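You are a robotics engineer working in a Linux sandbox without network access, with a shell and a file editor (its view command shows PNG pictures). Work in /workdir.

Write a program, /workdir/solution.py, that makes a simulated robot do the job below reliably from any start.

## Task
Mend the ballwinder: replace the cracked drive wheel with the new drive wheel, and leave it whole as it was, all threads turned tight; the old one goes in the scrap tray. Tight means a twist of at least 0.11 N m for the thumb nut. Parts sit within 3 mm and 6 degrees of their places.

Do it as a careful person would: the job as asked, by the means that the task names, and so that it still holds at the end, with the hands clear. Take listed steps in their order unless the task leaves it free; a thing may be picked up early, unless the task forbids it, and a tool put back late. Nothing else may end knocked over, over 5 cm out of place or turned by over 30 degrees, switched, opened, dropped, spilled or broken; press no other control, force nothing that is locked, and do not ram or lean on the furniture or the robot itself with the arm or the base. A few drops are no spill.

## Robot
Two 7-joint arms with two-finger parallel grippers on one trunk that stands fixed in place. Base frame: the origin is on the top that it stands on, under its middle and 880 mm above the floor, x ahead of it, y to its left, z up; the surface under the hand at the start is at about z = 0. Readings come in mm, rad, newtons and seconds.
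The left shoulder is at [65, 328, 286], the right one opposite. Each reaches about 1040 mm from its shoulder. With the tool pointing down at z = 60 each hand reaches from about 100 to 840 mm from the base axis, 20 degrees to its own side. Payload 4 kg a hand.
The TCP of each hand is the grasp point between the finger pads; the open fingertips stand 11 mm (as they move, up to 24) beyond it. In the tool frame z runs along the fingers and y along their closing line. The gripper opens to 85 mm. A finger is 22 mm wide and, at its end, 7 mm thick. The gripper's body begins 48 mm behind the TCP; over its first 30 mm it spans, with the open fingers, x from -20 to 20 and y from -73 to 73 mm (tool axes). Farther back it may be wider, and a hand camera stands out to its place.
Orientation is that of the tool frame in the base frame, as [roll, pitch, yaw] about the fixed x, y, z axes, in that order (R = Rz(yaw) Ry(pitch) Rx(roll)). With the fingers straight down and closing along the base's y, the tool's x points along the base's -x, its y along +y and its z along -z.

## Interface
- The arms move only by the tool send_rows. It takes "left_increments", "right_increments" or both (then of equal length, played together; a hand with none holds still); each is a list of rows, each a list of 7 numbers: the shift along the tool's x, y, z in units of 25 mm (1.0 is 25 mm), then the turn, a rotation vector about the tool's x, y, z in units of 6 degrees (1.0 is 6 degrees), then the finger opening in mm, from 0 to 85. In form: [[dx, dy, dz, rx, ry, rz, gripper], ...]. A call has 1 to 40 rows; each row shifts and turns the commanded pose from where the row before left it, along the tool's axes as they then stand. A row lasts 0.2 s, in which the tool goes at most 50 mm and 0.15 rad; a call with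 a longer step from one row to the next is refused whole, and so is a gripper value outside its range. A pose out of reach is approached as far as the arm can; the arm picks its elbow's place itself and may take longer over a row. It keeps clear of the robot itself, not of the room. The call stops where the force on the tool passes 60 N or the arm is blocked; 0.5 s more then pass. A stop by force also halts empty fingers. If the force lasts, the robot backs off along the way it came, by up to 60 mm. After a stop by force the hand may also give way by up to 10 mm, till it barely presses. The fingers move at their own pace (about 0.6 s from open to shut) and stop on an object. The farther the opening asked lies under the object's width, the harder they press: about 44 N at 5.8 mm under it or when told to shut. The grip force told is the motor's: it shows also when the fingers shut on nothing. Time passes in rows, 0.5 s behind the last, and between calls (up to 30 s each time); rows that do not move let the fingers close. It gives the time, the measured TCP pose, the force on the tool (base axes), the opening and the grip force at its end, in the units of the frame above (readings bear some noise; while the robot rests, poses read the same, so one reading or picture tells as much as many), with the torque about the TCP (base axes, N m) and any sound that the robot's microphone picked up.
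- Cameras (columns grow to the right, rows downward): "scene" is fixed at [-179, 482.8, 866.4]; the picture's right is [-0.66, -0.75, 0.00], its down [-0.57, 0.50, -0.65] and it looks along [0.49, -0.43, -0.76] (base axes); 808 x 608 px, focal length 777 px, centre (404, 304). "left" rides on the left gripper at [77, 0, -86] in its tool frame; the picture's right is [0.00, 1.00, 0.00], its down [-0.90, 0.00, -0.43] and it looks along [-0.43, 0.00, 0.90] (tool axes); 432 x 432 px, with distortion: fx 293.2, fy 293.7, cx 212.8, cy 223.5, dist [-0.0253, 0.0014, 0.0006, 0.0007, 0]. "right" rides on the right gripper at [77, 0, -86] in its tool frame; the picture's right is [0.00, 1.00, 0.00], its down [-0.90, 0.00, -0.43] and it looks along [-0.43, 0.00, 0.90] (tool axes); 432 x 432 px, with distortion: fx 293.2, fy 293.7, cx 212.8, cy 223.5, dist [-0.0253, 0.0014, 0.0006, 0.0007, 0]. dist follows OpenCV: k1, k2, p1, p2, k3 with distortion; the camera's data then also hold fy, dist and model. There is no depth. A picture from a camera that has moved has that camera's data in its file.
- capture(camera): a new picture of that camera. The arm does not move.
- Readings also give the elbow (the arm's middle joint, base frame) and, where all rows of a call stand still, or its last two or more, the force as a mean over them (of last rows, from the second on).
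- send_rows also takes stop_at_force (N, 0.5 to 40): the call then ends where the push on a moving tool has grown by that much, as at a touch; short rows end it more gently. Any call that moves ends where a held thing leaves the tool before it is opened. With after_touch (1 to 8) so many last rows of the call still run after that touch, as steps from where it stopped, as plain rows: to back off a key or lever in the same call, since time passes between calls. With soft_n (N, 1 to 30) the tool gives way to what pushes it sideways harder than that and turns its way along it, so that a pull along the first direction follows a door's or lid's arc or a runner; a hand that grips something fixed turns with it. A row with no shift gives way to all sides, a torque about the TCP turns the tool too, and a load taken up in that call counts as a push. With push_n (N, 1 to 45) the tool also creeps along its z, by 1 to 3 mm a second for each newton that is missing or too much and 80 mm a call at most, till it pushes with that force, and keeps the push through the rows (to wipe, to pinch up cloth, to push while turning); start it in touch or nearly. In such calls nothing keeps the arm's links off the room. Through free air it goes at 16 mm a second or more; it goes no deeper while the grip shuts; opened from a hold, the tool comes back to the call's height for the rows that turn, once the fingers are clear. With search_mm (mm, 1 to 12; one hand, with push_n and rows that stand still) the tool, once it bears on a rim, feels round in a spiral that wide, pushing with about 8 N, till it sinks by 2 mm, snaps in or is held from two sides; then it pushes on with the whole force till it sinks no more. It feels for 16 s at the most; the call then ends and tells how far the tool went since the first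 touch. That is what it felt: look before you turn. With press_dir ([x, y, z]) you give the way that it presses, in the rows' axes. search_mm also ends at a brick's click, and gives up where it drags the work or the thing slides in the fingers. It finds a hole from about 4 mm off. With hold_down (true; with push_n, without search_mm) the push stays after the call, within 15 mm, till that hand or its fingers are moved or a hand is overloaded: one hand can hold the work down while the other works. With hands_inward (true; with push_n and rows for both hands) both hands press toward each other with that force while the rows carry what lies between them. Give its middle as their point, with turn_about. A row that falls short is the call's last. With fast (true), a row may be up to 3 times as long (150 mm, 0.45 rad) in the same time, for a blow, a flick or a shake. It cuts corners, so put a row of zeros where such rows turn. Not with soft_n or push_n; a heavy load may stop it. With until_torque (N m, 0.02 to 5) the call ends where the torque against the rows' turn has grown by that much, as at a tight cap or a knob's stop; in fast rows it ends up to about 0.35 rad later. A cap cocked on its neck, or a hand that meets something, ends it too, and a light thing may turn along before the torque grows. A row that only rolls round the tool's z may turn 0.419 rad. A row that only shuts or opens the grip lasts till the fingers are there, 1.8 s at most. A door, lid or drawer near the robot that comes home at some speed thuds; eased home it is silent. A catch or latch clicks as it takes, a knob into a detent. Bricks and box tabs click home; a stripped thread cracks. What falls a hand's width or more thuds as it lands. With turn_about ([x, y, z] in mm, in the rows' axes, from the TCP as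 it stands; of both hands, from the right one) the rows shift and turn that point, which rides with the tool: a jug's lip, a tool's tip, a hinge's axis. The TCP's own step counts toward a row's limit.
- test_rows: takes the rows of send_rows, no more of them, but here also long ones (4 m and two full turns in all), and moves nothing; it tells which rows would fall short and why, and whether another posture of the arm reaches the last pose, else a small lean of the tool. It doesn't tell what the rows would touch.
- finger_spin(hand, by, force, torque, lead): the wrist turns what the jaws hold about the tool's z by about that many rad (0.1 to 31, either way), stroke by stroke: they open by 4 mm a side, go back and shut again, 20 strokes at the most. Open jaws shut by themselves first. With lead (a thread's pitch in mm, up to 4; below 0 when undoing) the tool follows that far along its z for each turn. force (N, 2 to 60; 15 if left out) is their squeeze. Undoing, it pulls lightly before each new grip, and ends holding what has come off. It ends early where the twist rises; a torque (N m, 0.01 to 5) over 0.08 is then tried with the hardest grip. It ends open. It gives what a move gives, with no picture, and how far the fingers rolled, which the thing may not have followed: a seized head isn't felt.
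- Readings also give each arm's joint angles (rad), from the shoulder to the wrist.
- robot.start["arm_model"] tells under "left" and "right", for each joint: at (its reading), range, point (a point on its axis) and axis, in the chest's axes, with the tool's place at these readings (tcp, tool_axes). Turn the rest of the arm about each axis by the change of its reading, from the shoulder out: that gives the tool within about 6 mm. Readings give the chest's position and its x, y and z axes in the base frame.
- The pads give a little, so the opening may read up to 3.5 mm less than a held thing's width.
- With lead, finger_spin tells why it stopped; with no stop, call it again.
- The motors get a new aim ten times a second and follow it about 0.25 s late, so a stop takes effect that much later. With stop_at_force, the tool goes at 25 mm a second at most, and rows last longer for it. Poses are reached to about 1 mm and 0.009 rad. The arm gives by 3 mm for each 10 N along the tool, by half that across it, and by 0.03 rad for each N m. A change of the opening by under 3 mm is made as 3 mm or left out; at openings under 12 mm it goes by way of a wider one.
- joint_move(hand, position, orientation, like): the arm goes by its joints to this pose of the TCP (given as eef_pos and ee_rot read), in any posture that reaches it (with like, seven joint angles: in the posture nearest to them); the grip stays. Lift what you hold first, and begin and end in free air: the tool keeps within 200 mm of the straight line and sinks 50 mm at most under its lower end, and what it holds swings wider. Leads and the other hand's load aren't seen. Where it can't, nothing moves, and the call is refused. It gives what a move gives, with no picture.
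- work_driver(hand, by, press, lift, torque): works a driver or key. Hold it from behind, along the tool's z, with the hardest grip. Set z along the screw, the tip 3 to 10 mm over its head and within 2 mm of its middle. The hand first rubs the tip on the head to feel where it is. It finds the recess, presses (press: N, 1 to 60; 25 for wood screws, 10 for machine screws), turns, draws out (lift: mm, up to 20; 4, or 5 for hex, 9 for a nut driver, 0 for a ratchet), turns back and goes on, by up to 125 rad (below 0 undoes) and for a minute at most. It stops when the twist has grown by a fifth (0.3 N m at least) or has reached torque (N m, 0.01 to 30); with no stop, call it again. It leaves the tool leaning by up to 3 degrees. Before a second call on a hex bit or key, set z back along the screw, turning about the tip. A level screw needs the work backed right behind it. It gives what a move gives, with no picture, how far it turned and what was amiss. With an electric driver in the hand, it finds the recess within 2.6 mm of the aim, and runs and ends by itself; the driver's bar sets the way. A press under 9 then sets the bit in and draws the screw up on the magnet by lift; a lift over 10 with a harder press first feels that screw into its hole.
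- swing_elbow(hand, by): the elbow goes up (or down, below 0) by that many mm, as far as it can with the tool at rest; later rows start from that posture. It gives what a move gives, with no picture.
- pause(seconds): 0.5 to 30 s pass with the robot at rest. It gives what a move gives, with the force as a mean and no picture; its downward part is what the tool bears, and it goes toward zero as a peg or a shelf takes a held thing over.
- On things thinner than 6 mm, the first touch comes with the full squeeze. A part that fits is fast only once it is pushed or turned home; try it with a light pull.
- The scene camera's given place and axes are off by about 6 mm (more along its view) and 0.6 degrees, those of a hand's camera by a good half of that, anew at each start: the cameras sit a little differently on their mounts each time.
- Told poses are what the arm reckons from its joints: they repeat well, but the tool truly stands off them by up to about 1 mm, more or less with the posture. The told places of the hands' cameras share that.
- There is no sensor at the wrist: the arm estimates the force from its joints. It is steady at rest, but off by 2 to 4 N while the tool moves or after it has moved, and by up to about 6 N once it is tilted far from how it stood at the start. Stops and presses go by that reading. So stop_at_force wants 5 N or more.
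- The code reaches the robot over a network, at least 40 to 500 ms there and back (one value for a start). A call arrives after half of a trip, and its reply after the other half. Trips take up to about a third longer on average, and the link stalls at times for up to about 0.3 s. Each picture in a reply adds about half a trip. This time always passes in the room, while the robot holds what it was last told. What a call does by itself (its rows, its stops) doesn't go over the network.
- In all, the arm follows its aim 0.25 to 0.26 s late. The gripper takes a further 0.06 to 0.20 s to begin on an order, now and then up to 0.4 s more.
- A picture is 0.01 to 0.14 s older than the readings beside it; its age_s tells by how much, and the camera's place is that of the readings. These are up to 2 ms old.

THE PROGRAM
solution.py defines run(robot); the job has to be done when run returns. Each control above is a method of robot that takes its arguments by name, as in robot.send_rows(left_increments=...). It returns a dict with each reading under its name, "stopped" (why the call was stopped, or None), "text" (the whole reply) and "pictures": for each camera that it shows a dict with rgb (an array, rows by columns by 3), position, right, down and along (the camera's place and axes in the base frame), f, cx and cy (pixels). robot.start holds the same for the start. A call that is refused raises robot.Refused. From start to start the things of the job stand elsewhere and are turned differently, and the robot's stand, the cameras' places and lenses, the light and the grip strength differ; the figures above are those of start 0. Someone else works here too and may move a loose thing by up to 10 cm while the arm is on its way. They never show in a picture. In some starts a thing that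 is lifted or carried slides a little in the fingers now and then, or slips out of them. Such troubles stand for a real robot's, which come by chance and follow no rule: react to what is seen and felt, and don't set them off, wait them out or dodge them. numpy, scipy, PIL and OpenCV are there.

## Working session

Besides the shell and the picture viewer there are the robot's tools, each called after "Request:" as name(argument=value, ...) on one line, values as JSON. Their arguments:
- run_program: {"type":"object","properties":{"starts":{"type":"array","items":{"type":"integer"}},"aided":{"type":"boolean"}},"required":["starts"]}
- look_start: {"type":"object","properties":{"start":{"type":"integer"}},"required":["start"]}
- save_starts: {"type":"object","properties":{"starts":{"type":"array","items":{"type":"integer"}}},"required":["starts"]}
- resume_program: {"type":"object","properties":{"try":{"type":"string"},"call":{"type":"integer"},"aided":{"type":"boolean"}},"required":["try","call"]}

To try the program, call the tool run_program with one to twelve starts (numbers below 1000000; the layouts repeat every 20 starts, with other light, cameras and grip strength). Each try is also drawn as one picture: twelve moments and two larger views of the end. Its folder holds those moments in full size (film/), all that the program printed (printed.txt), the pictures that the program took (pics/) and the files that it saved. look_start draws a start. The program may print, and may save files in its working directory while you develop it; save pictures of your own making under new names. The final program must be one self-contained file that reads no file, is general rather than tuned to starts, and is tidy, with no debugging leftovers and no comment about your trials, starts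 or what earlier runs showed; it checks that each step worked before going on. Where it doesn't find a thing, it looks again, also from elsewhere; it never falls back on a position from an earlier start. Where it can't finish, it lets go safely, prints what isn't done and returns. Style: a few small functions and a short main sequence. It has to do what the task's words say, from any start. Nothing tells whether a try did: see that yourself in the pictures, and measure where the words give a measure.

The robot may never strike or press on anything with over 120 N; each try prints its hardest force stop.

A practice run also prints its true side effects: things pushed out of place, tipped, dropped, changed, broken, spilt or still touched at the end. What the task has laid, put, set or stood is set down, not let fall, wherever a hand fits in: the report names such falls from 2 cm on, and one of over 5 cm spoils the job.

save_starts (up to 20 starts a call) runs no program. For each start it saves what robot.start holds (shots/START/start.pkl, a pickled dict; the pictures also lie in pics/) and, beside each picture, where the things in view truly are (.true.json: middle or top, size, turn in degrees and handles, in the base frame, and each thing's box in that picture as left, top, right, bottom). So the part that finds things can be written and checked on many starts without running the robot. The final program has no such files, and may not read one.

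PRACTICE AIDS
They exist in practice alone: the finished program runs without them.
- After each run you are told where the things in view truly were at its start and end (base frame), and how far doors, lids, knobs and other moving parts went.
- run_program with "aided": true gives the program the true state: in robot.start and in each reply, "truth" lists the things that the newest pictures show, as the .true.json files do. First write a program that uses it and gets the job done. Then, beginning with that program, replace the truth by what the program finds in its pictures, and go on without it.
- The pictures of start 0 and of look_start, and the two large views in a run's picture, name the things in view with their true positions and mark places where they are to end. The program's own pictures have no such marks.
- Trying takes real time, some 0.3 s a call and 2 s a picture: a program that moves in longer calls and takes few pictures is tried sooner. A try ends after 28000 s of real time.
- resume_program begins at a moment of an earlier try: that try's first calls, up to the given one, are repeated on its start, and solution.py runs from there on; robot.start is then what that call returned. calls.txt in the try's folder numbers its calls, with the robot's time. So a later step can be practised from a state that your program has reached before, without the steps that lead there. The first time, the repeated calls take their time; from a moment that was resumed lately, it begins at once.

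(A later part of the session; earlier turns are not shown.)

Request:
run_program(starts=[300,301,302,303,304,305,306,307,308,309,310,311])

```text
start 300: the program ran to its end; ended at 648 s after 378 calls; force stops 0; side effects: none; picture: runs/029_start300/film.png
truly, at the start (base frame, mm): drive wheel middle [307.0, 340.0, 25.0], turned -8.0 degrees; winder bridge middle [254.0, 118.0, 69.0], turned -90.0 degrees; winder crank middle [246.0, 64.0, 99.0], turned -120.0 degrees; winder cone middle [254.0, 157.0, 119.0], turned -90.0 degrees; thumb nut middle [254.0, 80.0, 99.0], turned -90.0 degrees; cracked drive wheel middle [254.0, 80.0, 51.0], turned -90.0 degrees; scrap tray top [360.0, -205.0, 16.0], turned -90.0 degrees; paste dauber middle [500.0, 370.0, 30.0], turned 90.0 degrees; paste pot middle [510.0, 450.0, 15.0], turned -90.0 degrees; leaflet middle [580.0, -28.0, 133.0], turned -90.0 degrees; pattern weight middle [620.0, 520.0, 23.0], turned 90.0 degrees; scrap tray middle [360.0, -205.0, 25.0], turned -90.0 degrees; winder repair board middle [320.0, 115.0, 6.0], turned -90.0 degrees; ballwinder base middle [254.0, 115.0, 71.0], turned -90.0 degrees; pattern weight middle [620.0, 600.0, 23.0], turned 90.0 degrees; card embosser crank middle [790.0, 338.0, 115.0], turned to 0.0 degrees (shut 0.0, open 360.0)
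truly, at the end (base frame, mm): drive wheel middle [254.0, 80.0, 51.0], turned -62.0 degrees; winder bridge middle [254.0, 119.0, 69.0], turned -90.0 degrees; winder crank middle [246.0, 64.0, 99.0], turned -120.0 degrees; winder cone middle [254.0, 157.0, 119.0], turned -89.0 degrees; thumb nut middle [254.0, 80.0, 99.0], turned 93.0 degrees; cracked drive wheel middle [361.0, -205.0, 29.0], turned -132.0 degrees; scrap tray top [360.0, -205.0, 16.0], turned -90.0 degrees; ballwinder base middle [254.0, 115.0, 71.0], turned -90.0 degrees; winder repair board middle [320.0, 115.0, 6.0], turned -90.0 degrees; paste dauber middle [500.0, 370.0, 30.0], turned 90.0 degrees; paste pot middle [510.0, 450.0, 15.0], turned -90.0 degrees; leaflet middle [580.0, -28.0, 133.0], turned -90.0 degrees; scrap tray middle [360.0, -205.0, 25.0], turned -90.0 degrees; pattern weight middle [620.0, 520.0, 23.0], turned 90.0 degrees
truly, parts that move: card embosser crank turns from 0 (shut) to 360 (open) degrees: 0 at the start, 0 to 0 on the way, 0 at the end; card embosser roller turns from 0 (shut) to 360 (open) degrees: 0 at the start, 0 to 0 on the way, 0 at the end; card embosser roller yoke slides from 0 (shut) to 4 (open) mm: 0 at the start, 0 to 0 on the way, 0 at the end; card embosser lower roller turns from 0 (shut) to 360 (open) degrees: 0 at the start, 0 to 0 on the way, 0 at the end
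The new wheel is in, the winder is whole and the cracked wheel lies in the scrap tray.

start 301: the program ran to its end; ended at 597 s after 374 calls; force stops 0; side effects: none; picture: runs/029_start301/film.png
truly, at the start (base frame, mm): drive wheel middle [266.0, 378.0, 25.0], turned 161.0 degrees; winder bridge middle [204.0, 168.0, 69.0], turned -90.0 degrees; winder crank middle [196.0, 114.0, 99.0], turned -120.0 degrees; winder cone middle [204.0, 207.0, 119.0], turned -90.0 degrees; thumb nut middle [204.0, 130.0, 99.0], turned -90.0 degrees; cracked drive wheel middle [204.0, 130.0, 51.0], turned -90.0 degrees; scrap tray top [310.0, -155.0, 16.0], turned -90.0 degrees; leaflet middle [536.0, 30.0, 133.0], turned -88.0 degrees; paste dauber middle [450.0, 420.0, 30.0], turned 90.0 degrees; paste pot middle [460.0, 500.0, 15.0], turned -90.0 degrees; pattern weight middle [570.0, 570.0, 23.0], turned 90.0 degrees; winder repair board middle [270.0, 165.0, 6.0], turned -90.0 degrees; card embosser crank middle [740.0, 388.0, 115.0], turned to 0.0 degrees (shut 0.0, open 360.0); ballwinder base middle [204.0, 165.0, 71.0], turned -90.0 degrees; pattern weight middle [570.0, 650.0, 23.0], turned 90.0 degrees; scrap tray middle [310.0, -155.0, 25.0], turned -90.0 degrees
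truly, at the end (base frame, mm): drive wheel middle [204.0, 129.0, 51.0], turned 95.0 degrees; winder bridge middle [204.0, 169.0, 69.0], turned -90.0 degrees; winder crank middle [196.0, 114.0, 99.0], turned -120.0 degrees; winder cone middle [204.0, 207.0, 119.0], turned -88.0 degrees; thumb nut middle [204.0, 130.0, 99.0], turned 81.0 degrees; cracked drive wheel middle [310.0, -154.0, 29.0], turned -127.0 degrees; scrap tray top [310.0, -155.0, 16.0], turned -90.0 degrees; ballwinder base middle [204.0, 165.0, 71.0], turned -90.0 degrees; winder repair board middle [270.0, 165.0, 6.0], turned -90.0 degrees; paste dauber middle [450.0, 420.0, 30.0], turned 90.0 degrees; paste pot middle [460.0, 500.0, 15.0], turned -90.0 degrees; scrap tray middle [310.0, -155.0, 25.0], turned -90.0 degrees; leaflet middle [536.0, 30.0, 133.0], turned -88.0 degrees; pattern weight middle [570.0, 570.0, 23.0], turned 90.0 degrees; pattern weight middle [570.0, 650.0, 23.0], turned 90.0 degrees; card embosser crank middle [740.0, 388.0, 115.0], turned to 0.0 degrees (shut 0.0, open 360.0)
truly, parts that move: card embosser crank turns from 0 (shut) to 360 (open) degrees: 0 at the start, 0 to 0 on the way, 0 at the end; card embosser roller turns from 0 (shut) to 360 (open) degrees: 0 at the start, 0 to 0 on the way, 0 at the end; card embosser roller yoke slides from 0 (shut) to 4 (open) mm: 0 at the start, 0 to 0 on the way, 0 at the end; card embosser lower roller turns from 0 (shut) to 360 (open) degrees: 0 at the start, 0 to 0 on the way, 0 at the end
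The new wheel is in, the winder is whole and the cracked wheel lies in the scrap tray.

start 302: the program ran to its end; ended at 656 s after 441 calls; force stops 0; side effects: none; picture: runs/029_start302/film.png
truly, at the start (base frame, mm): drive wheel middle [348.0, 255.0, 25.0], turned -34.0 degrees; winder bridge middle [254.0, -32.0, 69.0], turned -90.0 degrees; winder crank middle [246.0, -86.0, 99.0], turned -120.0 degrees; winder cone middle [254.0, 7.0, 119.0], turned -90.0 degrees; thumb nut middle [254.0, -70.0, 99.0], turned -90.0 degrees; cracked drive wheel middle [254.0, -70.0, 51.0], turned -90.0 degrees; scrap tray top [360.0, -355.0, 16.0], turned -90.0 degrees; paste dauber middle [500.0, 220.0, 30.0], turned 90.0 degrees; leaflet middle [580.0, -178.0, 133.0], turned -90.0 degrees; paste pot middle [510.0, 300.0, 15.0], turned -90.0 degrees; winder repair board middle [320.0, -35.0, 6.0], turned -90.0 degrees; ballwinder base middle [254.0, -35.0, 71.0], turned -90.0 degrees; scrap tray middle [360.0, -355.0, 25.0], turned -90.0 degrees; card embosser crank middle [790.0, 188.0, 115.0], turned to 0.0 degrees (shut 0.0, open 360.0); card embosser roller yoke middle [790.0, 50.0, 91.0], slid to 0.0 (shut 0.0, open 4.0); card embosser roller middle [790.0, 50.0, 66.0], turned to 0.0 degrees (shut 0.0, open 360.0)
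truly, at the end (base frame, mm): drive wheel middle [254.0, -71.0, 51.0], turned -90.0 degrees; winder bridge middle [254.0, -32.0, 69.0], turned -90.0 degrees; winder crank middle [245.0, -86.0, 99.0], turned -119.0 degrees; winder cone middle [254.0, 7.0, 119.0], turned -89.0 degrees; thumb nut middle [254.0, -70.0, 99.0], turned 67.0 degrees; cracked drive wheel middle [361.0, -355.0, 29.0], turned -149.0 degrees; scrap tray top [360.0, -355.0, 16.0], turned -90.0 degrees; ballwinder base middle [254.0, -35.0, 71.0], turned -90.0 degrees; winder repair board middle [320.0, -35.0, 6.0], turned -90.0 degrees; ink pad middle [300.0, 610.0, 8.0], turned -90.0 degrees; repair ticket middle [430.0, 610.0, 1.0], turned -90.0 degrees; paste pot middle [510.0, 300.0, 15.0], turned -90.0 degrees; scrap tray middle [360.0, -355.0, 25.0], turned -90.0 degrees; leaflet middle [580.0, -178.0, 133.0], turned -90.0 degrees; pattern weight middle [620.0, 450.0, 23.0], turned 90.0 degrees; pattern weight middle [620.0, 370.0, 23.0], turned 90.0 degrees
truly, parts that move: card embosser crank turns from 0 (shut) to 360 (open) degrees: 0 at the start, 0 to 0 on the way, 0 at the end; card embosser roller yoke slides from 0 (shut) to 4 (open) mm: 0 at the start, 0 to 0 on the way, 0 at the end; card embosser roller turns from 0 (shut) to 360 (open) degrees: 0 at the start, 0 to 0 on the way, 0 at the end; packing table top center drawer slides from 0 (shut) to 288 (open) mm: 0 at the start, 0 to 0 on the way, 0 at the end
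Once more: the bridge slipped out of the fingers.
Once more: the new wheel did not come up with the fingers.
The new wheel is in, the winder is whole and the cracked wheel lies in the scrap tray.

start 303: the program ran to its end; ended at 721 s after 434 calls; force stops 0; side effects: none; picture: runs/029_start303/film.png
truly, at the start (base frame, mm): drive wheel middle [275.0, 257.0, 25.0], turned -153.0 degrees; winder bridge middle [254.0, 18.0, 69.0], turned -90.0 degrees; winder crank middle [246.0, -36.0, 99.0], turned -120.0 degrees; winder cone middle [254.0, 57.0, 119.0], turned -90.0 degrees; thumb nut middle [254.0, -20.0, 99.0], turned -90.0 degrees; cracked drive wheel middle [254.0, -20.0, 51.0], turned -90.0 degrees; scrap tray top [360.0, -305.0, 16.0], turned -90.0 degrees; leaflet middle [580.0, -128.0, 133.0], turned -90.0 degrees; paste dauber middle [500.0, 270.0, 30.0], turned 90.0 degrees; scrap tray middle [360.0, -305.0, 25.0], turned -90.0 degrees; winder repair board middle [320.0, 15.0, 6.0], turned -90.0 degrees; ballwinder base middle [254.0, 15.0, 71.0], turned -90.0 degrees; paste pot middle [510.0, 350.0, 15.0], turned -90.0 degrees; card embosser crank middle [790.0, 238.0, 115.0], turned to 0.0 degrees (shut 0.0, open 360.0)
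truly, at the end (base frame, mm): drive wheel middle [254.0, -20.0, 51.0], turned 167.0 degrees; winder bridge middle [254.0, 19.0, 69.0], turned -90.0 degrees; winder crank middle [246.0, -36.0, 99.0], turned -119.0 degrees; winder cone middle [254.0, 57.0, 119.0], turned -92.0 degrees; thumb nut middle [254.0, -20.0, 99.0], turned 69.0 degrees; cracked drive wheel middle [361.0, -304.0, 29.0], turned -144.0 degrees; scrap tray top [360.0, -305.0, 16.0], turned -90.0 degrees; ballwinder base middle [254.0, 15.0, 71.0], turned -90.0 degrees; winder repair board middle [320.0, 15.0, 6.0], turned -90.0 degrees; paste pot middle [510.0, 350.0, 15.0], turned -90.0 degrees; paste dauber middle [500.0, 270.0, 30.0], turned 90.0 degrees; ink pad middle [300.0, 660.0, 8.0], turned -90.0 degrees; scrap tray middle [360.0, -305.0, 25.0], turned -90.0 degrees; leaflet middle [580.0, -128.0, 133.0], turned -90.0 degrees; repair ticket middle [430.0, 660.0, 1.0], turned -90.0 degrees; pattern weight middle [620.0, 420.0, 23.0], turned 90.0 degrees
truly, parts that move: card embosser crank turns from 0 (shut) to 360 (open) degrees: 0 at the start, 0 to 0 on the way, 0 at the end; packing table top center drawer slides from 0 (shut) to 288 (open) mm: 0 at the start, 0 to 0 on the way, 0 at the end; card embosser roller turns from 0 (shut) to 360 (open) degrees: 0 at the start, 0 to 0 on the way, 0 at the end; card embosser lower roller turns from 0 (shut) to 360 (open) degrees: 0 at the start, 0 to 0 on the way, 0 at the end
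Once more: the new wheel is not between the fingers.
Once more: the crank has swung in the fingers.
The new wheel is in, the winder is whole and the cracked wheel lies in the scrap tray.

start 304: the program ran to its end; ended at 629 s after 378 calls; force stops 0; side effects: none; picture: runs/029_start304/film.png
truly, at the start (base frame, mm): drive wheel middle [322.0, 293.0, 25.0], turned -49.0 degrees; winder bridge middle [254.0, 68.0, 69.0], turned -90.0 degrees; winder crank middle [246.0, 14.0, 99.0], turned -120.0 degrees; winder cone middle [254.0, 107.0, 119.0], turned -90.0 degrees; thumb nut middle [254.0, 30.0, 99.0], turned -90.0 degrees; cracked drive wheel middle [254.0, 30.0, 51.0], turned -90.0 degrees; scrap tray top [360.0, -255.0, 16.0], turned -90.0 degrees; paste dauber middle [500.0, 320.0, 30.0], turned 90.0 degrees; winder repair board middle [320.0, 65.0, 6.0], turned -90.0 degrees; ballwinder base middle [254.0, 65.0, 71.0], turned -90.0 degrees; paste pot middle [510.0, 400.0, 15.0], turned -90.0 degrees; leaflet middle [580.0, -78.0, 133.0], turned -90.0 degrees; scrap tray middle [360.0, -255.0, 25.0], turned -90.0 degrees; card embosser crank middle [790.0, 288.0, 115.0], turned to 0.0 degrees (shut 0.0, open 360.0); pattern weight middle [620.0, 470.0, 23.0], turned 90.0 degrees; card embosser roller yoke middle [790.0, 150.0, 91.0], slid to 0.0 (shut 0.0, open 4.0)
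truly, at the end (base frame, mm): drive wheel middle [254.0, 30.0, 51.0], turned -98.0 degrees; winder bridge middle [254.0, 68.0, 69.0], turned -89.0 degrees; winder crank middle [246.0, 14.0, 99.0], turned -121.0 degrees; winder cone middle [254.0, 107.0, 119.0], turned -90.0 degrees; thumb nut middle [254.0, 30.0, 99.0], turned 63.0 degrees; cracked drive wheel middle [360.0, -255.0, 29.0], turned -137.0 degrees; scrap tray top [360.0, -255.0, 16.0], turned -90.0 degrees; ballwinder base middle [254.0, 65.0, 71.0], turned -90.0 degrees; winder repair board middle [320.0, 65.0, 6.0], turned -90.0 degrees; paste pot middle [510.0, 400.0, 15.0], turned -90.0 degrees; paste dauber middle [500.0, 320.0, 30.0], turned 90.0 degrees; scrap tray middle [360.0, -255.0, 25.0], turned -90.0 degrees; leaflet middle [580.0, -78.0, 133.0], turned -90.0 degrees; pattern weight middle [620.0, 470.0, 23.0], turned 90.0 degrees; ink pad middle [300.0, 710.0, 8.0], turned -90.0 degrees; repair ticket middle [430.0, 710.0, 1.0], turned -90.0 degrees
truly, parts that move: card embosser crank turns from 0 (shut) to 360 (open) degrees: 0 at the start, 0 to 0 on the way, 0 at the end; card embosser roller yoke slides from 0 (shut) to 4 (open) mm: 0 at the start, 0 to 0 on the way, 0 at the end; card embosser roller turns from 0 (shut) to 360 (open) degrees: 0 at the start, 0 to 0 on the way, 0 at the end; card embosser lower roller turns from 0 (shut) to 360 (open) degrees: 0 at the start, 0 to 0 on the way, 0 at the end
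The new wheel is in, the winder is whole and the cracked wheel lies in the scrap tray.

start 305: the program ran to its end; ended at 648 s after 388 calls; force stops 0; side effects: none; picture: runs/029_start305/film.png
truly, at the start (base frame, mm): drive wheel middle [233.0, 310.0, 25.0], turned 147.0 degrees; winder bridge middle [204.0, 68.0, 69.0], turned -90.0 degrees; winder crank middle [196.0, 14.0, 99.0], turned -120.0 degrees; winder cone middle [204.0, 107.0, 119.0], turned -90.0 degrees; thumb nut middle [204.0, 30.0, 99.0], turned -90.0 degrees; cracked drive wheel middle [204.0, 30.0, 51.0], turned -90.0 degrees; scrap tray top [310.0, -255.0, 16.0], turned -90.0 degrees; leaflet middle [530.0, -78.0, 133.0], turned -90.0 degrees; paste dauber middle [450.0, 320.0, 30.0], turned 90.0 degrees; paste pot middle [460.0, 400.0, 15.0], turned -90.0 degrees; winder repair board middle [270.0, 65.0, 6.0], turned -90.0 degrees; card embosser crank middle [740.0, 288.0, 115.0], turned to 0.0 degrees (shut 0.0, open 360.0); scrap tray middle [310.0, -255.0, 25.0], turned -90.0 degrees; card embosser pressure lever middle [777.0, 32.0, 116.0], turned to -40.0 degrees (shut -40.0, open 10.0); ballwinder base middle [204.0, 65.0, 71.0], turned -90.0 degrees; pattern weight middle [570.0, 470.0, 23.0], turned 90.0 degrees
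truly, at the end (base frame, mm): drive wheel middle [204.0, 30.0, 51.0], turned 89.0 degrees; winder bridge middle [204.0, 68.0, 69.0], turned -90.0 degrees; winder crank middle [196.0, 14.0, 99.0], turned -120.0 degrees; winder cone middle [204.0, 106.0, 119.0], turned -86.0 degrees; thumb nut middle [204.0, 30.0, 99.0], turned 84.0 degrees; cracked drive wheel middle [311.0, -255.0, 29.0], turned -141.0 degrees; scrap tray top [310.0, -255.0, 16.0], turned -90.0 degrees; ballwinder base middle [204.0, 65.0, 71.0], turned -90.0 degrees; winder repair board middle [270.0, 65.0, 6.0], turned -90.0 degrees; paste pot middle [460.0, 400.0, 15.0], turned -90.0 degrees; paste dauber middle [450.0, 320.0, 30.0], turned 90.0 degrees; pattern weight middle [570.0, 470.0, 23.0], turned 90.0 degrees; scrap tray middle [310.0, -255.0, 25.0], turned -90.0 degrees; leaflet middle [530.0, -78.0, 133.0], turned -90.0 degrees; pattern weight middle [570.0, 550.0, 23.0], turned 90.0 degrees; repair ticket middle [380.0, 710.0, 1.0], turned -90.0 degrees
truly, parts that move: card embosser crank turns from 0 (shut) to 360 (open) degrees: 0 at the start, 0 to 0 on the way, 0 at the end; card embosser pressure lever turns from -40 (shut) to 10 (open) degrees: -40 at the start, -40 to -40 on the way, -40 at the end; card embosser roller turns from 0 (shut) to 360 (open) degrees: 0 at the start, 0 to 0 on the way, 0 at the end; packing table top center drawer slides from 0 (shut) to 288 (open) mm: 0 at the start, 0 to 0 on the way, 0 at the end; card embosser lower roller turns from 0 (shut) to 360 (open) degrees: 0 at the start, 0 to 0 on the way, 0 at the end
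Once more: the bridge is not between the fingers.
The new wheel is in, the winder is whole and the cracked wheel lies in the scrap tray.

start 306: the program ran to its end; ended at 692 s after 376 calls; force stops 0; side effects: none; picture: runs/029_start306/film.png
truly, at the start (base frame, mm): drive wheel middle [359.0, 313.0, 25.0], turned 139.0 degrees; winder bridge middle [254.0, 68.0, 69.0], turned -90.0 degrees; winder crank middle [246.0, 14.0, 99.0], turned -120.0 degrees; winder cone middle [254.0, 107.0, 119.0], turned -90.0 degrees; thumb nut middle [254.0, 30.0, 99.0], turned -90.0 degrees; cracked drive wheel middle [254.0, 30.0, 51.0], turned -90.0 degrees; scrap tray top [360.0, -255.0, 16.0], turned -90.0 degrees; leaflet middle [580.0, -78.0, 133.0], turned -90.0 degrees; paste dauber middle [500.0, 320.0, 30.0], turned 90.0 degrees; scrap tray middle [360.0, -255.0, 25.0], turned -90.0 degrees; ballwinder base middle [254.0, 65.0, 71.0], turned -90.0 degrees; winder repair board middle [320.0, 65.0, 6.0], turned -90.0 degrees; paste pot middle [510.0, 400.0, 15.0], turned -90.0 degrees
truly, at the end (base frame, mm): drive wheel middle [254.0, 30.0, 51.0], turned 87.0 degrees; winder bridge middle [254.0, 68.0, 69.0], turned -90.0 degrees; winder crank middle [245.0, 15.0, 99.0], turned -120.0 degrees; winder cone middle [254.0, 106.0, 119.0], turned -90.0 degrees; thumb nut middle [254.0, 30.0, 99.0], turned 83.0 degrees; cracked drive wheel middle [360.0, -256.0, 29.0], turned -138.0 degrees; scrap tray top [360.0, -255.0, 16.0], turned -90.0 degrees; ballwinder base middle [254.0, 65.0, 71.0], turned -90.0 degrees; winder repair board middle [320.0, 65.0, 6.0], turned -90.0 degrees; paste pot middle [510.0, 400.0, 15.0], turned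 -90.0 degrees; paste dauber middle [500.0, 320.0, 30.0], turned 90.0 degrees; leaflet middle [580.0, -78.0, 133.0], turned -90.0 degrees; scrap tray middle [360.0, -255.0, 25.0], turned -90.0 degrees; ink pad middle [299.0, 710.0, 8.0], turned -90.0 degrees; pattern weight middle [620.0, 470.0, 23.0], turned 90.0 degrees; repair ticket middle [430.0, 710.0, 1.0], turned -90.0 degrees
truly, parts that move: card embosser roller turns from 0 (shut) to 360 (open) degrees: 0 at the start, 0 to 0 on the way, 0 at the end; card embosser lower roller turns from 0 (shut) to 360 (open) degrees: 0 at the start, 0 to 0 on the way, 0 at the end
The new wheel is in, the winder is whole and the cracked wheel lies in the scrap tray.

start 307: the program ran to its end; ended at 668 s after 363 calls; force stops 0; side effects: none; picture: runs/029_start307/film.png
truly, at the start (base frame, mm): drive wheel middle [324.0, 273.0, 25.0], turned -104.0 degrees; winder bridge middle [254.0, -32.0, 69.0], turned -90.0 degrees; winder crank middle [246.0, -86.0, 99.0], turned -120.0 degrees; winder cone middle [254.0, 7.0, 119.0], turned -90.0 degrees; thumb nut middle [254.0, -70.0, 99.0], turned -90.0 degrees; cracked drive wheel middle [254.0, -70.0, 51.0], turned -90.0 degrees; scrap tray top [360.0, -355.0, 16.0], turned -90.0 degrees; leaflet middle [594.0, -173.0, 133.0], turned -93.0 degrees; paste dauber middle [500.0, 220.0, 30.0], turned 90.0 degrees; scrap tray middle [360.0, -355.0, 25.0], turned -90.0 degrees; winder repair board middle [320.0, -35.0, 6.0], turned -90.0 degrees; ballwinder base middle [254.0, -35.0, 71.0], turned -90.0 degrees; paste pot middle [510.0, 300.0, 15.0], turned -90.0 degrees; yellow t-shirt middle [589.0, -487.0, 38.0], its own corners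 (two of the hem, then the upper outer ends) [[508.0, -496.0, 6.0], [573.0, -482.0, 6.0], [638.0, -586.0, 6.0], [532.0, -420.0, 6.0]], the middle of its top edge [669.0, -509.0, 6.0], 19% lying open; sewing basket middle [580.0, -502.0, 45.0], turned -90.0 degrees; card embosser crank middle [790.0, 188.0, 115.0], turned to 0.0 degrees (shut 0.0, open 360.0)
truly, at the end (base frame, mm): drive wheel middle [254.0, -70.0, 51.0], turned -157.0 degrees; winder bridge middle [254.0, -32.0, 69.0], turned -90.0 degrees; winder crank middle [246.0, -86.0, 99.0], turned -119.0 degrees; winder cone middle [254.0, 7.0, 119.0], turned -86.0 degrees; thumb nut middle [254.0, -70.0, 99.0], turned 47.0 degrees; cracked drive wheel middle [361.0, -356.0, 29.0], turned -148.0 degrees; scrap tray top [360.0, -355.0, 16.0], turned -90.0 degrees; ballwinder base middle [254.0, -35.0, 71.0], turned -90.0 degrees; winder repair board middle [320.0, -35.0, 6.0], turned -90.0 degrees; ink pad middle [300.0, 610.0, 8.0], turned -90.0 degrees; repair ticket middle [430.0, 610.0, 1.0], turned -90.0 degrees; paste pot middle [510.0, 300.0, 15.0], turned -90.0 degrees; scrap tray middle [360.0, -355.0, 25.0], turned -90.0 degrees; leaflet middle [594.0, -173.0, 133.0], turned -93.0 degrees; paste dauber middle [500.0, 220.0, 30.0], turned 90.0 degrees; pattern weight middle [620.0, 450.0, 23.0], turned 90.0 degrees
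truly, parts that move: card embosser crank turns from 0 (shut) to 360 (open) degrees: 0 at the start, 0 to 0 on the way, 0 at the end; button press lever turns from -55 (shut) to -5 (open) degrees: -55 at the start, -55 to -55 on the way, -55 at the end; button press ram slides from 0 (shut) to 44 (open) mm: -0 at the start, -0 to -0 on the way, -0 at the end; card embosser roller turns from 0 (shut) to 360 (open) degrees: 0 at the start, 0 to 0 on the way, 0 at the end; card embosser lower roller turns from 0 (shut) to 360 (open) degrees: 0 at the start, 0 to 0 on the way, 0 at the end; card embosser roller yoke slides from 0 (shut) to 4 (open) mm: 0 at the start, 0 to 0 on the way, 0 at the end
The new wheel is in, the winder is whole and the cracked wheel lies in the scrap tray.

start 308: the program ran to its end; ended at 666 s after 374 calls; force stops 0; side effects: none; picture: runs/029_start308/film.png
truly, at the start (base frame, mm): drive wheel middle [279.0, 265.0, 25.0], turned 7.0 degrees; winder bridge middle [254.0, 68.0, 69.0], turned -90.0 degrees; winder crank middle [246.0, 14.0, 99.0], turned -120.0 degrees; winder cone middle [254.0, 107.0, 119.0], turned -90.0 degrees; thumb nut middle [254.0, 30.0, 99.0], turned -90.0 degrees; cracked drive wheel middle [254.0, 30.0, 51.0], turned -90.0 degrees; scrap tray top [360.0, -255.0, 16.0], turned -90.0 degrees; leaflet middle [580.0, -78.0, 133.0], turned -90.0 degrees; paste dauber middle [500.0, 320.0, 30.0], turned 90.0 degrees; scrap tray middle [360.0, -255.0, 25.0], turned -90.0 degrees; paste pot middle [510.0, 400.0, 15.0], turned -90.0 degrees; ballwinder base middle [254.0, 65.0, 71.0], turned -90.0 degrees; winder repair board middle [320.0, 65.0, 6.0], turned -90.0 degrees
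truly, at the end (base frame, mm): drive wheel middle [254.0, 30.0, 51.0], turned -35.0 degrees; winder bridge middle [254.0, 69.0, 69.0], turned -90.0 degrees; winder crank middle [246.0, 14.0, 99.0], turned -119.0 degrees; winder cone middle [254.0, 107.0, 119.0], turned -84.0 degrees; thumb nut middle [254.0, 30.0, 99.0], turned 78.0 degrees; cracked drive wheel middle [361.0, -255.0, 29.0], turned -138.0 degrees; ballwinder base middle [254.0, 65.0, 71.0], turned -90.0 degrees; winder repair board middle [320.0, 65.0, 6.0], turned -90.0 degrees; paste pot middle [510.0, 400.0, 15.0], turned -90.0 degrees; paste dauber middle [500.0, 320.0, 30.0], turned 90.0 degrees; leaflet middle [580.0, -78.0, 133.0], turned -90.0 degrees; scrap tray middle [360.0, -255.0, 25.0], turned -90.0 degrees
truly, parts that move: card embosser roller turns from 0 (shut) to 360 (open) degrees: 0 at the start, 0 to 0 on the way, 0 at the end; card embosser roller yoke slides from 0 (shut) to 4 (open) mm: 0 at the start, 0 to 0 on the way, 0 at the end; card embosser lower roller turns from 0 (shut) to 360 (open) degrees: 0 at the start, 0 to 0 on the way, 0 at the end
Once more: the cone was not where it had been.
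The new wheel is in, the winder is whole and the cracked wheel lies in the scrap tray.

start 309: the program ran to its end; ended at 681 s after 382 calls; force stops 0; side effects: none; picture: runs/029_start309/film.png
truly, at the start (base frame, mm): drive wheel middle [322.0, 307.0, 25.0], turned -90.0 degrees; winder bridge middle [254.0, 18.0, 69.0], turned -90.0 degrees; winder crank middle [246.0, -36.0, 99.0], turned -120.0 degrees; winder cone middle [254.0, 57.0, 119.0], turned -90.0 degrees; thumb nut middle [254.0, -20.0, 99.0], turned -90.0 degrees; cracked drive wheel middle [254.0, -20.0, 51.0], turned -90.0 degrees; scrap tray top [360.0, -305.0, 16.0], turned -90.0 degrees; leaflet middle [580.0, -128.0, 133.0], turned -90.0 degrees; paste dauber middle [500.0, 270.0, 30.0], turned 90.0 degrees; scrap tray middle [360.0, -305.0, 25.0], turned -90.0 degrees; paste pot middle [510.0, 350.0, 15.0], turned -90.0 degrees; yellow t-shirt middle [589.0, -437.0, 38.0], its own corners (two of the hem, then the upper outer ends) [[508.0, -446.0, 6.0], [573.0, -432.0, 6.0], [638.0, -536.0, 6.0], [532.0, -370.0, 6.0]], the middle of its top edge [669.0, -459.0, 6.0], 19% lying open; sewing basket middle [580.0, -452.0, 45.0], turned -90.0 degrees; winder repair board middle [320.0, 15.0, 6.0], turned -90.0 degrees; ballwinder base middle [254.0, 15.0, 71.0], turned -90.0 degrees; button press ram middle [790.0, -400.0, 111.0], slid to -0.0 (shut 0.0, open 44.0)
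truly, at the end (base frame, mm): drive wheel middle [254.0, -20.0, 51.0], turned -145.0 degrees; winder bridge middle [253.0, 18.0, 69.0], turned -90.0 degrees; winder crank middle [245.0, -35.0, 99.0], turned -120.0 degrees; winder cone middle [254.0, 57.0, 119.0], turned -89.0 degrees; thumb nut middle [254.0, -20.0, 99.0], turned 58.0 degrees; cracked drive wheel middle [359.0, -306.0, 29.0], turned -145.0 degrees; scrap tray top [360.0, -305.0, 16.0], turned -90.0 degrees; ballwinder base middle [254.0, 15.0, 71.0], turned -90.0 degrees; winder repair board middle [320.0, 15.0, 6.0], turned -90.0 degrees; paste pot middle [510.0, 350.0, 15.0], turned -90.0 degrees; paste dauber middle [500.0, 270.0, 30.0], turned 90.0 degrees; ink pad middle [299.0, 660.0, 8.0], turned -90.0 degrees; scrap tray middle [360.0, -305.0, 25.0], turned -90.0 degrees; leaflet middle [580.0, -128.0, 133.0], turned -90.0 degrees; repair ticket middle [430.0, 660.0, 1.0], turned -90.0 degrees; rubber stamp middle [120.0, 660.0, 39.0], turned -90.0 degrees
truly, parts that move: button press ram slides from 0 (shut) to 44 (open) mm: -0 at the start, -0 to -0 on the way, -0 at the end; button press lever turns from -55 (shut) to -5 (open) degrees: -55 at the start, -55 to -55 on the way, -55 at the end; packing table top center drawer slides from 0 (shut) to 288 (open) mm: 0 at the start, 0 to 0 on the way, 0 at the end; card embosser roller turns from 0 (shut) to 360 (open) degrees: 0 at the start, 0 to 0 on the way, 0 at the end; card embosser lower roller turns from 0 (shut) to 360 (open) degrees: 0 at the start, 0 to 0 on the way, 0 at the end; card embosser roller yoke slides from 0 (shut) to 4 (open) mm: 0 at the start, 0 to 0 on the way, 0 at the end
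The new wheel is in, the winder is whole and the cracked wheel lies in the scrap tray.

start 310: the program ran to its end; ended at 689 s after 365 calls; force stops 0; side effects: none; picture: runs/029_start310/film.png
truly, at the start (base frame, mm): drive wheel middle [340.0, 354.0, 25.0], turned 100.0 degrees; winder bridge middle [254.0, 68.0, 69.0], turned -90.0 degrees; winder crank middle [246.0, 14.0, 99.0], turned -120.0 degrees; winder cone middle [254.0, 107.0, 119.0], turned -90.0 degrees; thumb nut middle [254.0, 30.0, 99.0], turned -90.0 degrees; cracked drive wheel middle [254.0, 30.0, 51.0], turned -90.0 degrees; scrap tray top [360.0, -255.0, 16.0], turned -90.0 degrees; paste dauber middle [500.0, 320.0, 30.0], turned 90.0 degrees; leaflet middle [580.0, -78.0, 133.0], turned -90.0 degrees; paste pot middle [510.0, 400.0, 15.0], turned -90.0 degrees; pattern weight middle [620.0, 470.0, 23.0], turned 90.0 degrees; card embosser crank middle [790.0, 288.0, 115.0], turned to 0.0 degrees (shut 0.0, open 360.0); scrap tray middle [360.0, -255.0, 25.0], turned -90.0 degrees; pattern weight middle [620.0, 550.0, 23.0], turned 90.0 degrees; card embosser roller yoke middle [790.0, 150.0, 91.0], slid to 0.0 (shut 0.0, open 4.0); winder repair board middle [320.0, 65.0, 6.0], turned -90.0 degrees
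truly, at the end (base frame, mm): drive wheel middle [254.0, 30.0, 51.0], turned 39.0 degrees; winder bridge middle [254.0, 69.0, 69.0], turned -89.0 degrees; winder crank middle [246.0, 14.0, 99.0], turned -119.0 degrees; winder cone middle [254.0, 107.0, 119.0], turned -88.0 degrees; thumb nut middle [254.0, 30.0, 99.0], turned 79.0 degrees; cracked drive wheel middle [360.0, -255.0, 29.0], turned -138.0 degrees; ballwinder base middle [254.0, 65.0, 71.0], turned -90.0 degrees; winder repair board middle [320.0, 65.0, 6.0], turned -90.0 degrees; paste pot middle [510.0, 400.0, 15.0], turned -90.0 degrees; paste dauber middle [500.0, 320.0, 30.0], turned 90.0 degrees; scrap tray middle [360.0, -255.0, 25.0], turned -90.0 degrees; leaflet middle [580.0, -78.0, 133.0], turned -90.0 degrees
truly, parts that move: card embosser crank turns from 0 (shut) to 360 (open) degrees: 0 at the start, 0 to 0 on the way, 0 at the end; card embosser roller yoke slides from 0 (shut) to 4 (open) mm: 0 at the start, 0 to 0 on the way, 0 at the end; card embosser roller turns from 0 (shut) to 360 (open) degrees: 0 at the start, 0 to 0 on the way, 0 at the end; card embosser lower roller turns from 0 (shut) to 360 (open) degrees: 0 at the start, 0 to 0 on the way, 0 at the end; card embosser pressure lever turns from -40 (shut) to 10 (open) degrees: -40 at the start, -40 to -40 on the way, -40 at the end
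The new wheel is in, the winder is whole and the cracked wheel lies in the scrap tray.

start 311: the program ran to its end; ended at 685 s after 415 calls; force stops 0; side effects: none; picture: runs/029_start311/film.png
truly, at the start (base frame, mm): drive wheel middle [309.0, 307.0, 25.0], turned -34.0 degrees; winder bridge middle [254.0, 68.0, 69.0], turned -90.0 degrees; winder crank middle [246.0, 14.0, 99.0], turned -120.0 degrees; winder cone middle [254.0, 107.0, 119.0], turned -90.0 degrees; thumb nut middle [254.0, 30.0, 99.0], turned -90.0 degrees; cracked drive wheel middle [254.0, 30.0, 51.0], turned -90.0 degrees; scrap tray top [360.0, -255.0, 16.0], turned -90.0 degrees; leaflet middle [592.0, -68.0, 133.0], turned -90.0 degrees; paste dauber middle [500.0, 320.0, 30.0], turned 90.0 degrees; scrap tray middle [360.0, -255.0, 25.0], turned -90.0 degrees; paste pot middle [510.0, 400.0, 15.0], turned -90.0 degrees; winder repair board middle [320.0, 65.0, 6.0], turned -90.0 degrees; card embosser crank middle [790.0, 288.0, 115.0], turned to 0.0 degrees (shut 0.0, open 360.0); ballwinder base middle [254.0, 65.0, 71.0], turned -90.0 degrees; yellow t-shirt middle [589.0, -387.0, 38.0], its own corners (two of the hem, then the upper outer ends) [[508.0, -396.0, 6.0], [573.0, -382.0, 6.0], [638.0, -486.0, 6.0], [532.0, -320.0, 6.0]], the middle of its top edge [669.0, -409.0, 6.0], 19% lying open; pattern weight middle [620.0, 470.0, 23.0], turned 90.0 degrees
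truly, at the end (base frame, mm): drive wheel middle [254.0, 30.0, 51.0], turned -85.0 degrees; winder bridge middle [254.0, 68.0, 69.0], turned -90.0 degrees; winder crank middle [246.0, 14.0, 99.0], turned -119.0 degrees; winder cone middle [254.0, 107.0, 119.0], turned -86.0 degrees; thumb nut middle [254.0, 30.0, 99.0], turned 76.0 degrees; cracked drive wheel middle [360.0, -255.0, 29.0], turned -138.0 degrees; scrap tray top [360.0, -255.0, 16.0], turned -90.0 degrees; ballwinder base middle [254.0, 65.0, 71.0], turned -90.0 degrees; winder repair board middle [320.0, 65.0, 6.0], turned -90.0 degrees; paste pot middle [510.0, 400.0, 15.0], turned -90.0 degrees; paste dauber middle [500.0, 320.0, 30.0], turned 90.0 degrees; scrap tray middle [360.0, -255.0, 25.0], turned -90.0 degrees; leaflet middle [592.0, -68.0, 133.0], turned -90.0 degrees; ink pad middle [299.0, 710.0, 8.0], turned -90.0 degrees; pattern weight middle [620.0, 470.0, 23.0], turned 90.0 degrees; pattern weight middle [620.0, 550.0, 23.0], turned 90.0 degrees
truly, parts that move: card embosser crank turns from 0 (shut) to 360 (open) degrees: 0 at the start, 0 to 0 on the way, 0 at the end; packing table top center drawer slides from 0 (shut) to 288 (open) mm: 0 at the start, 0 to 0 on the way, 0 at the end; card embosser roller turns from 0 (shut) to 360 (open) degrees: 0 at the start, 0 to 0 on the way, 0 at the end; card embosser roller yoke slides from 0 (shut) to 4 (open) mm: 0 at the start, 0 to 0 on the way, 0 at the end; card embosser lower roller turns from 0 (shut) to 360 (open) degrees: 0 at the start, 0 to 0 on the way, 0 at the end
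Once more: the thumb nut has swung in the fingers.
The new wheel is in, the winder is whole and the cracked wheel lies in the scrap tray.
```

```bash
cd /workdir && cmp solution.py locked_029.py && echo same && wc -l solution.py && ls runs | tail -15
```

```text
same
1202 solution.py
026_start122
027_start120
028_start121
029_start300
029_start301
029_start302
029_start303
029_start304
029_start305
029_start306
029_start307
029_start308
029_start309
029_start310
029_start311
```

View /workdir/runs/029_start302/film.png

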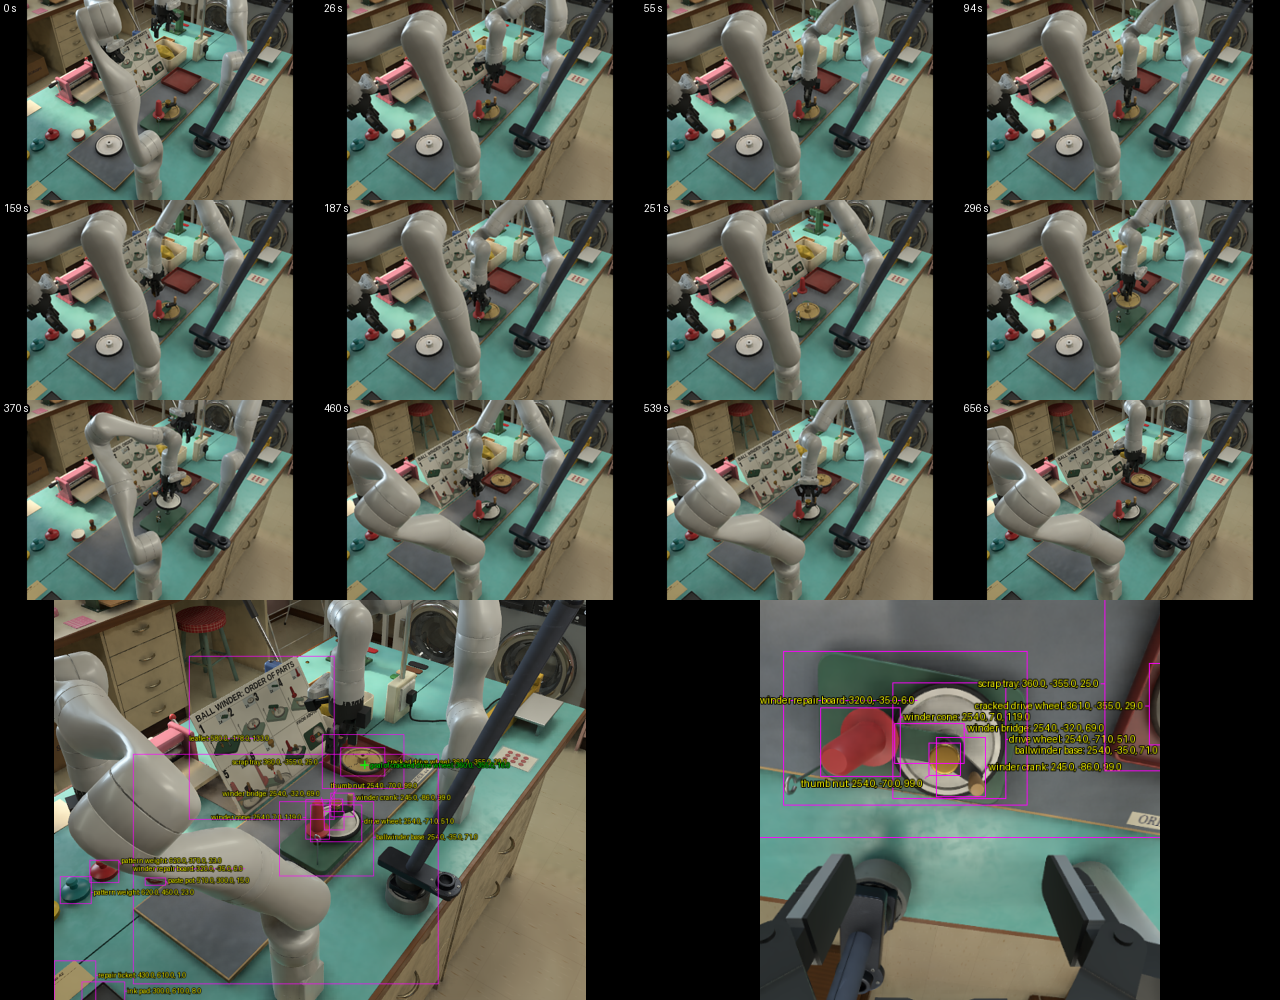

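```bash
cd /workdir && ls runs/029_start302 && cat runs/029_start302/printed.txt | head -50 && wc -l runs/029_start302/calls.txt
```

```text
calls.txt
film
film.png
pics
printed.txt
solution.py
Once more: the bridge slipped out of the fingers.
Once more: the new wheel did not come up with the fingers.
The new wheel is in, the winder is whole and the cracked wheel lies in the scrap tray.
441 runs/029_start302/calls.txt
```

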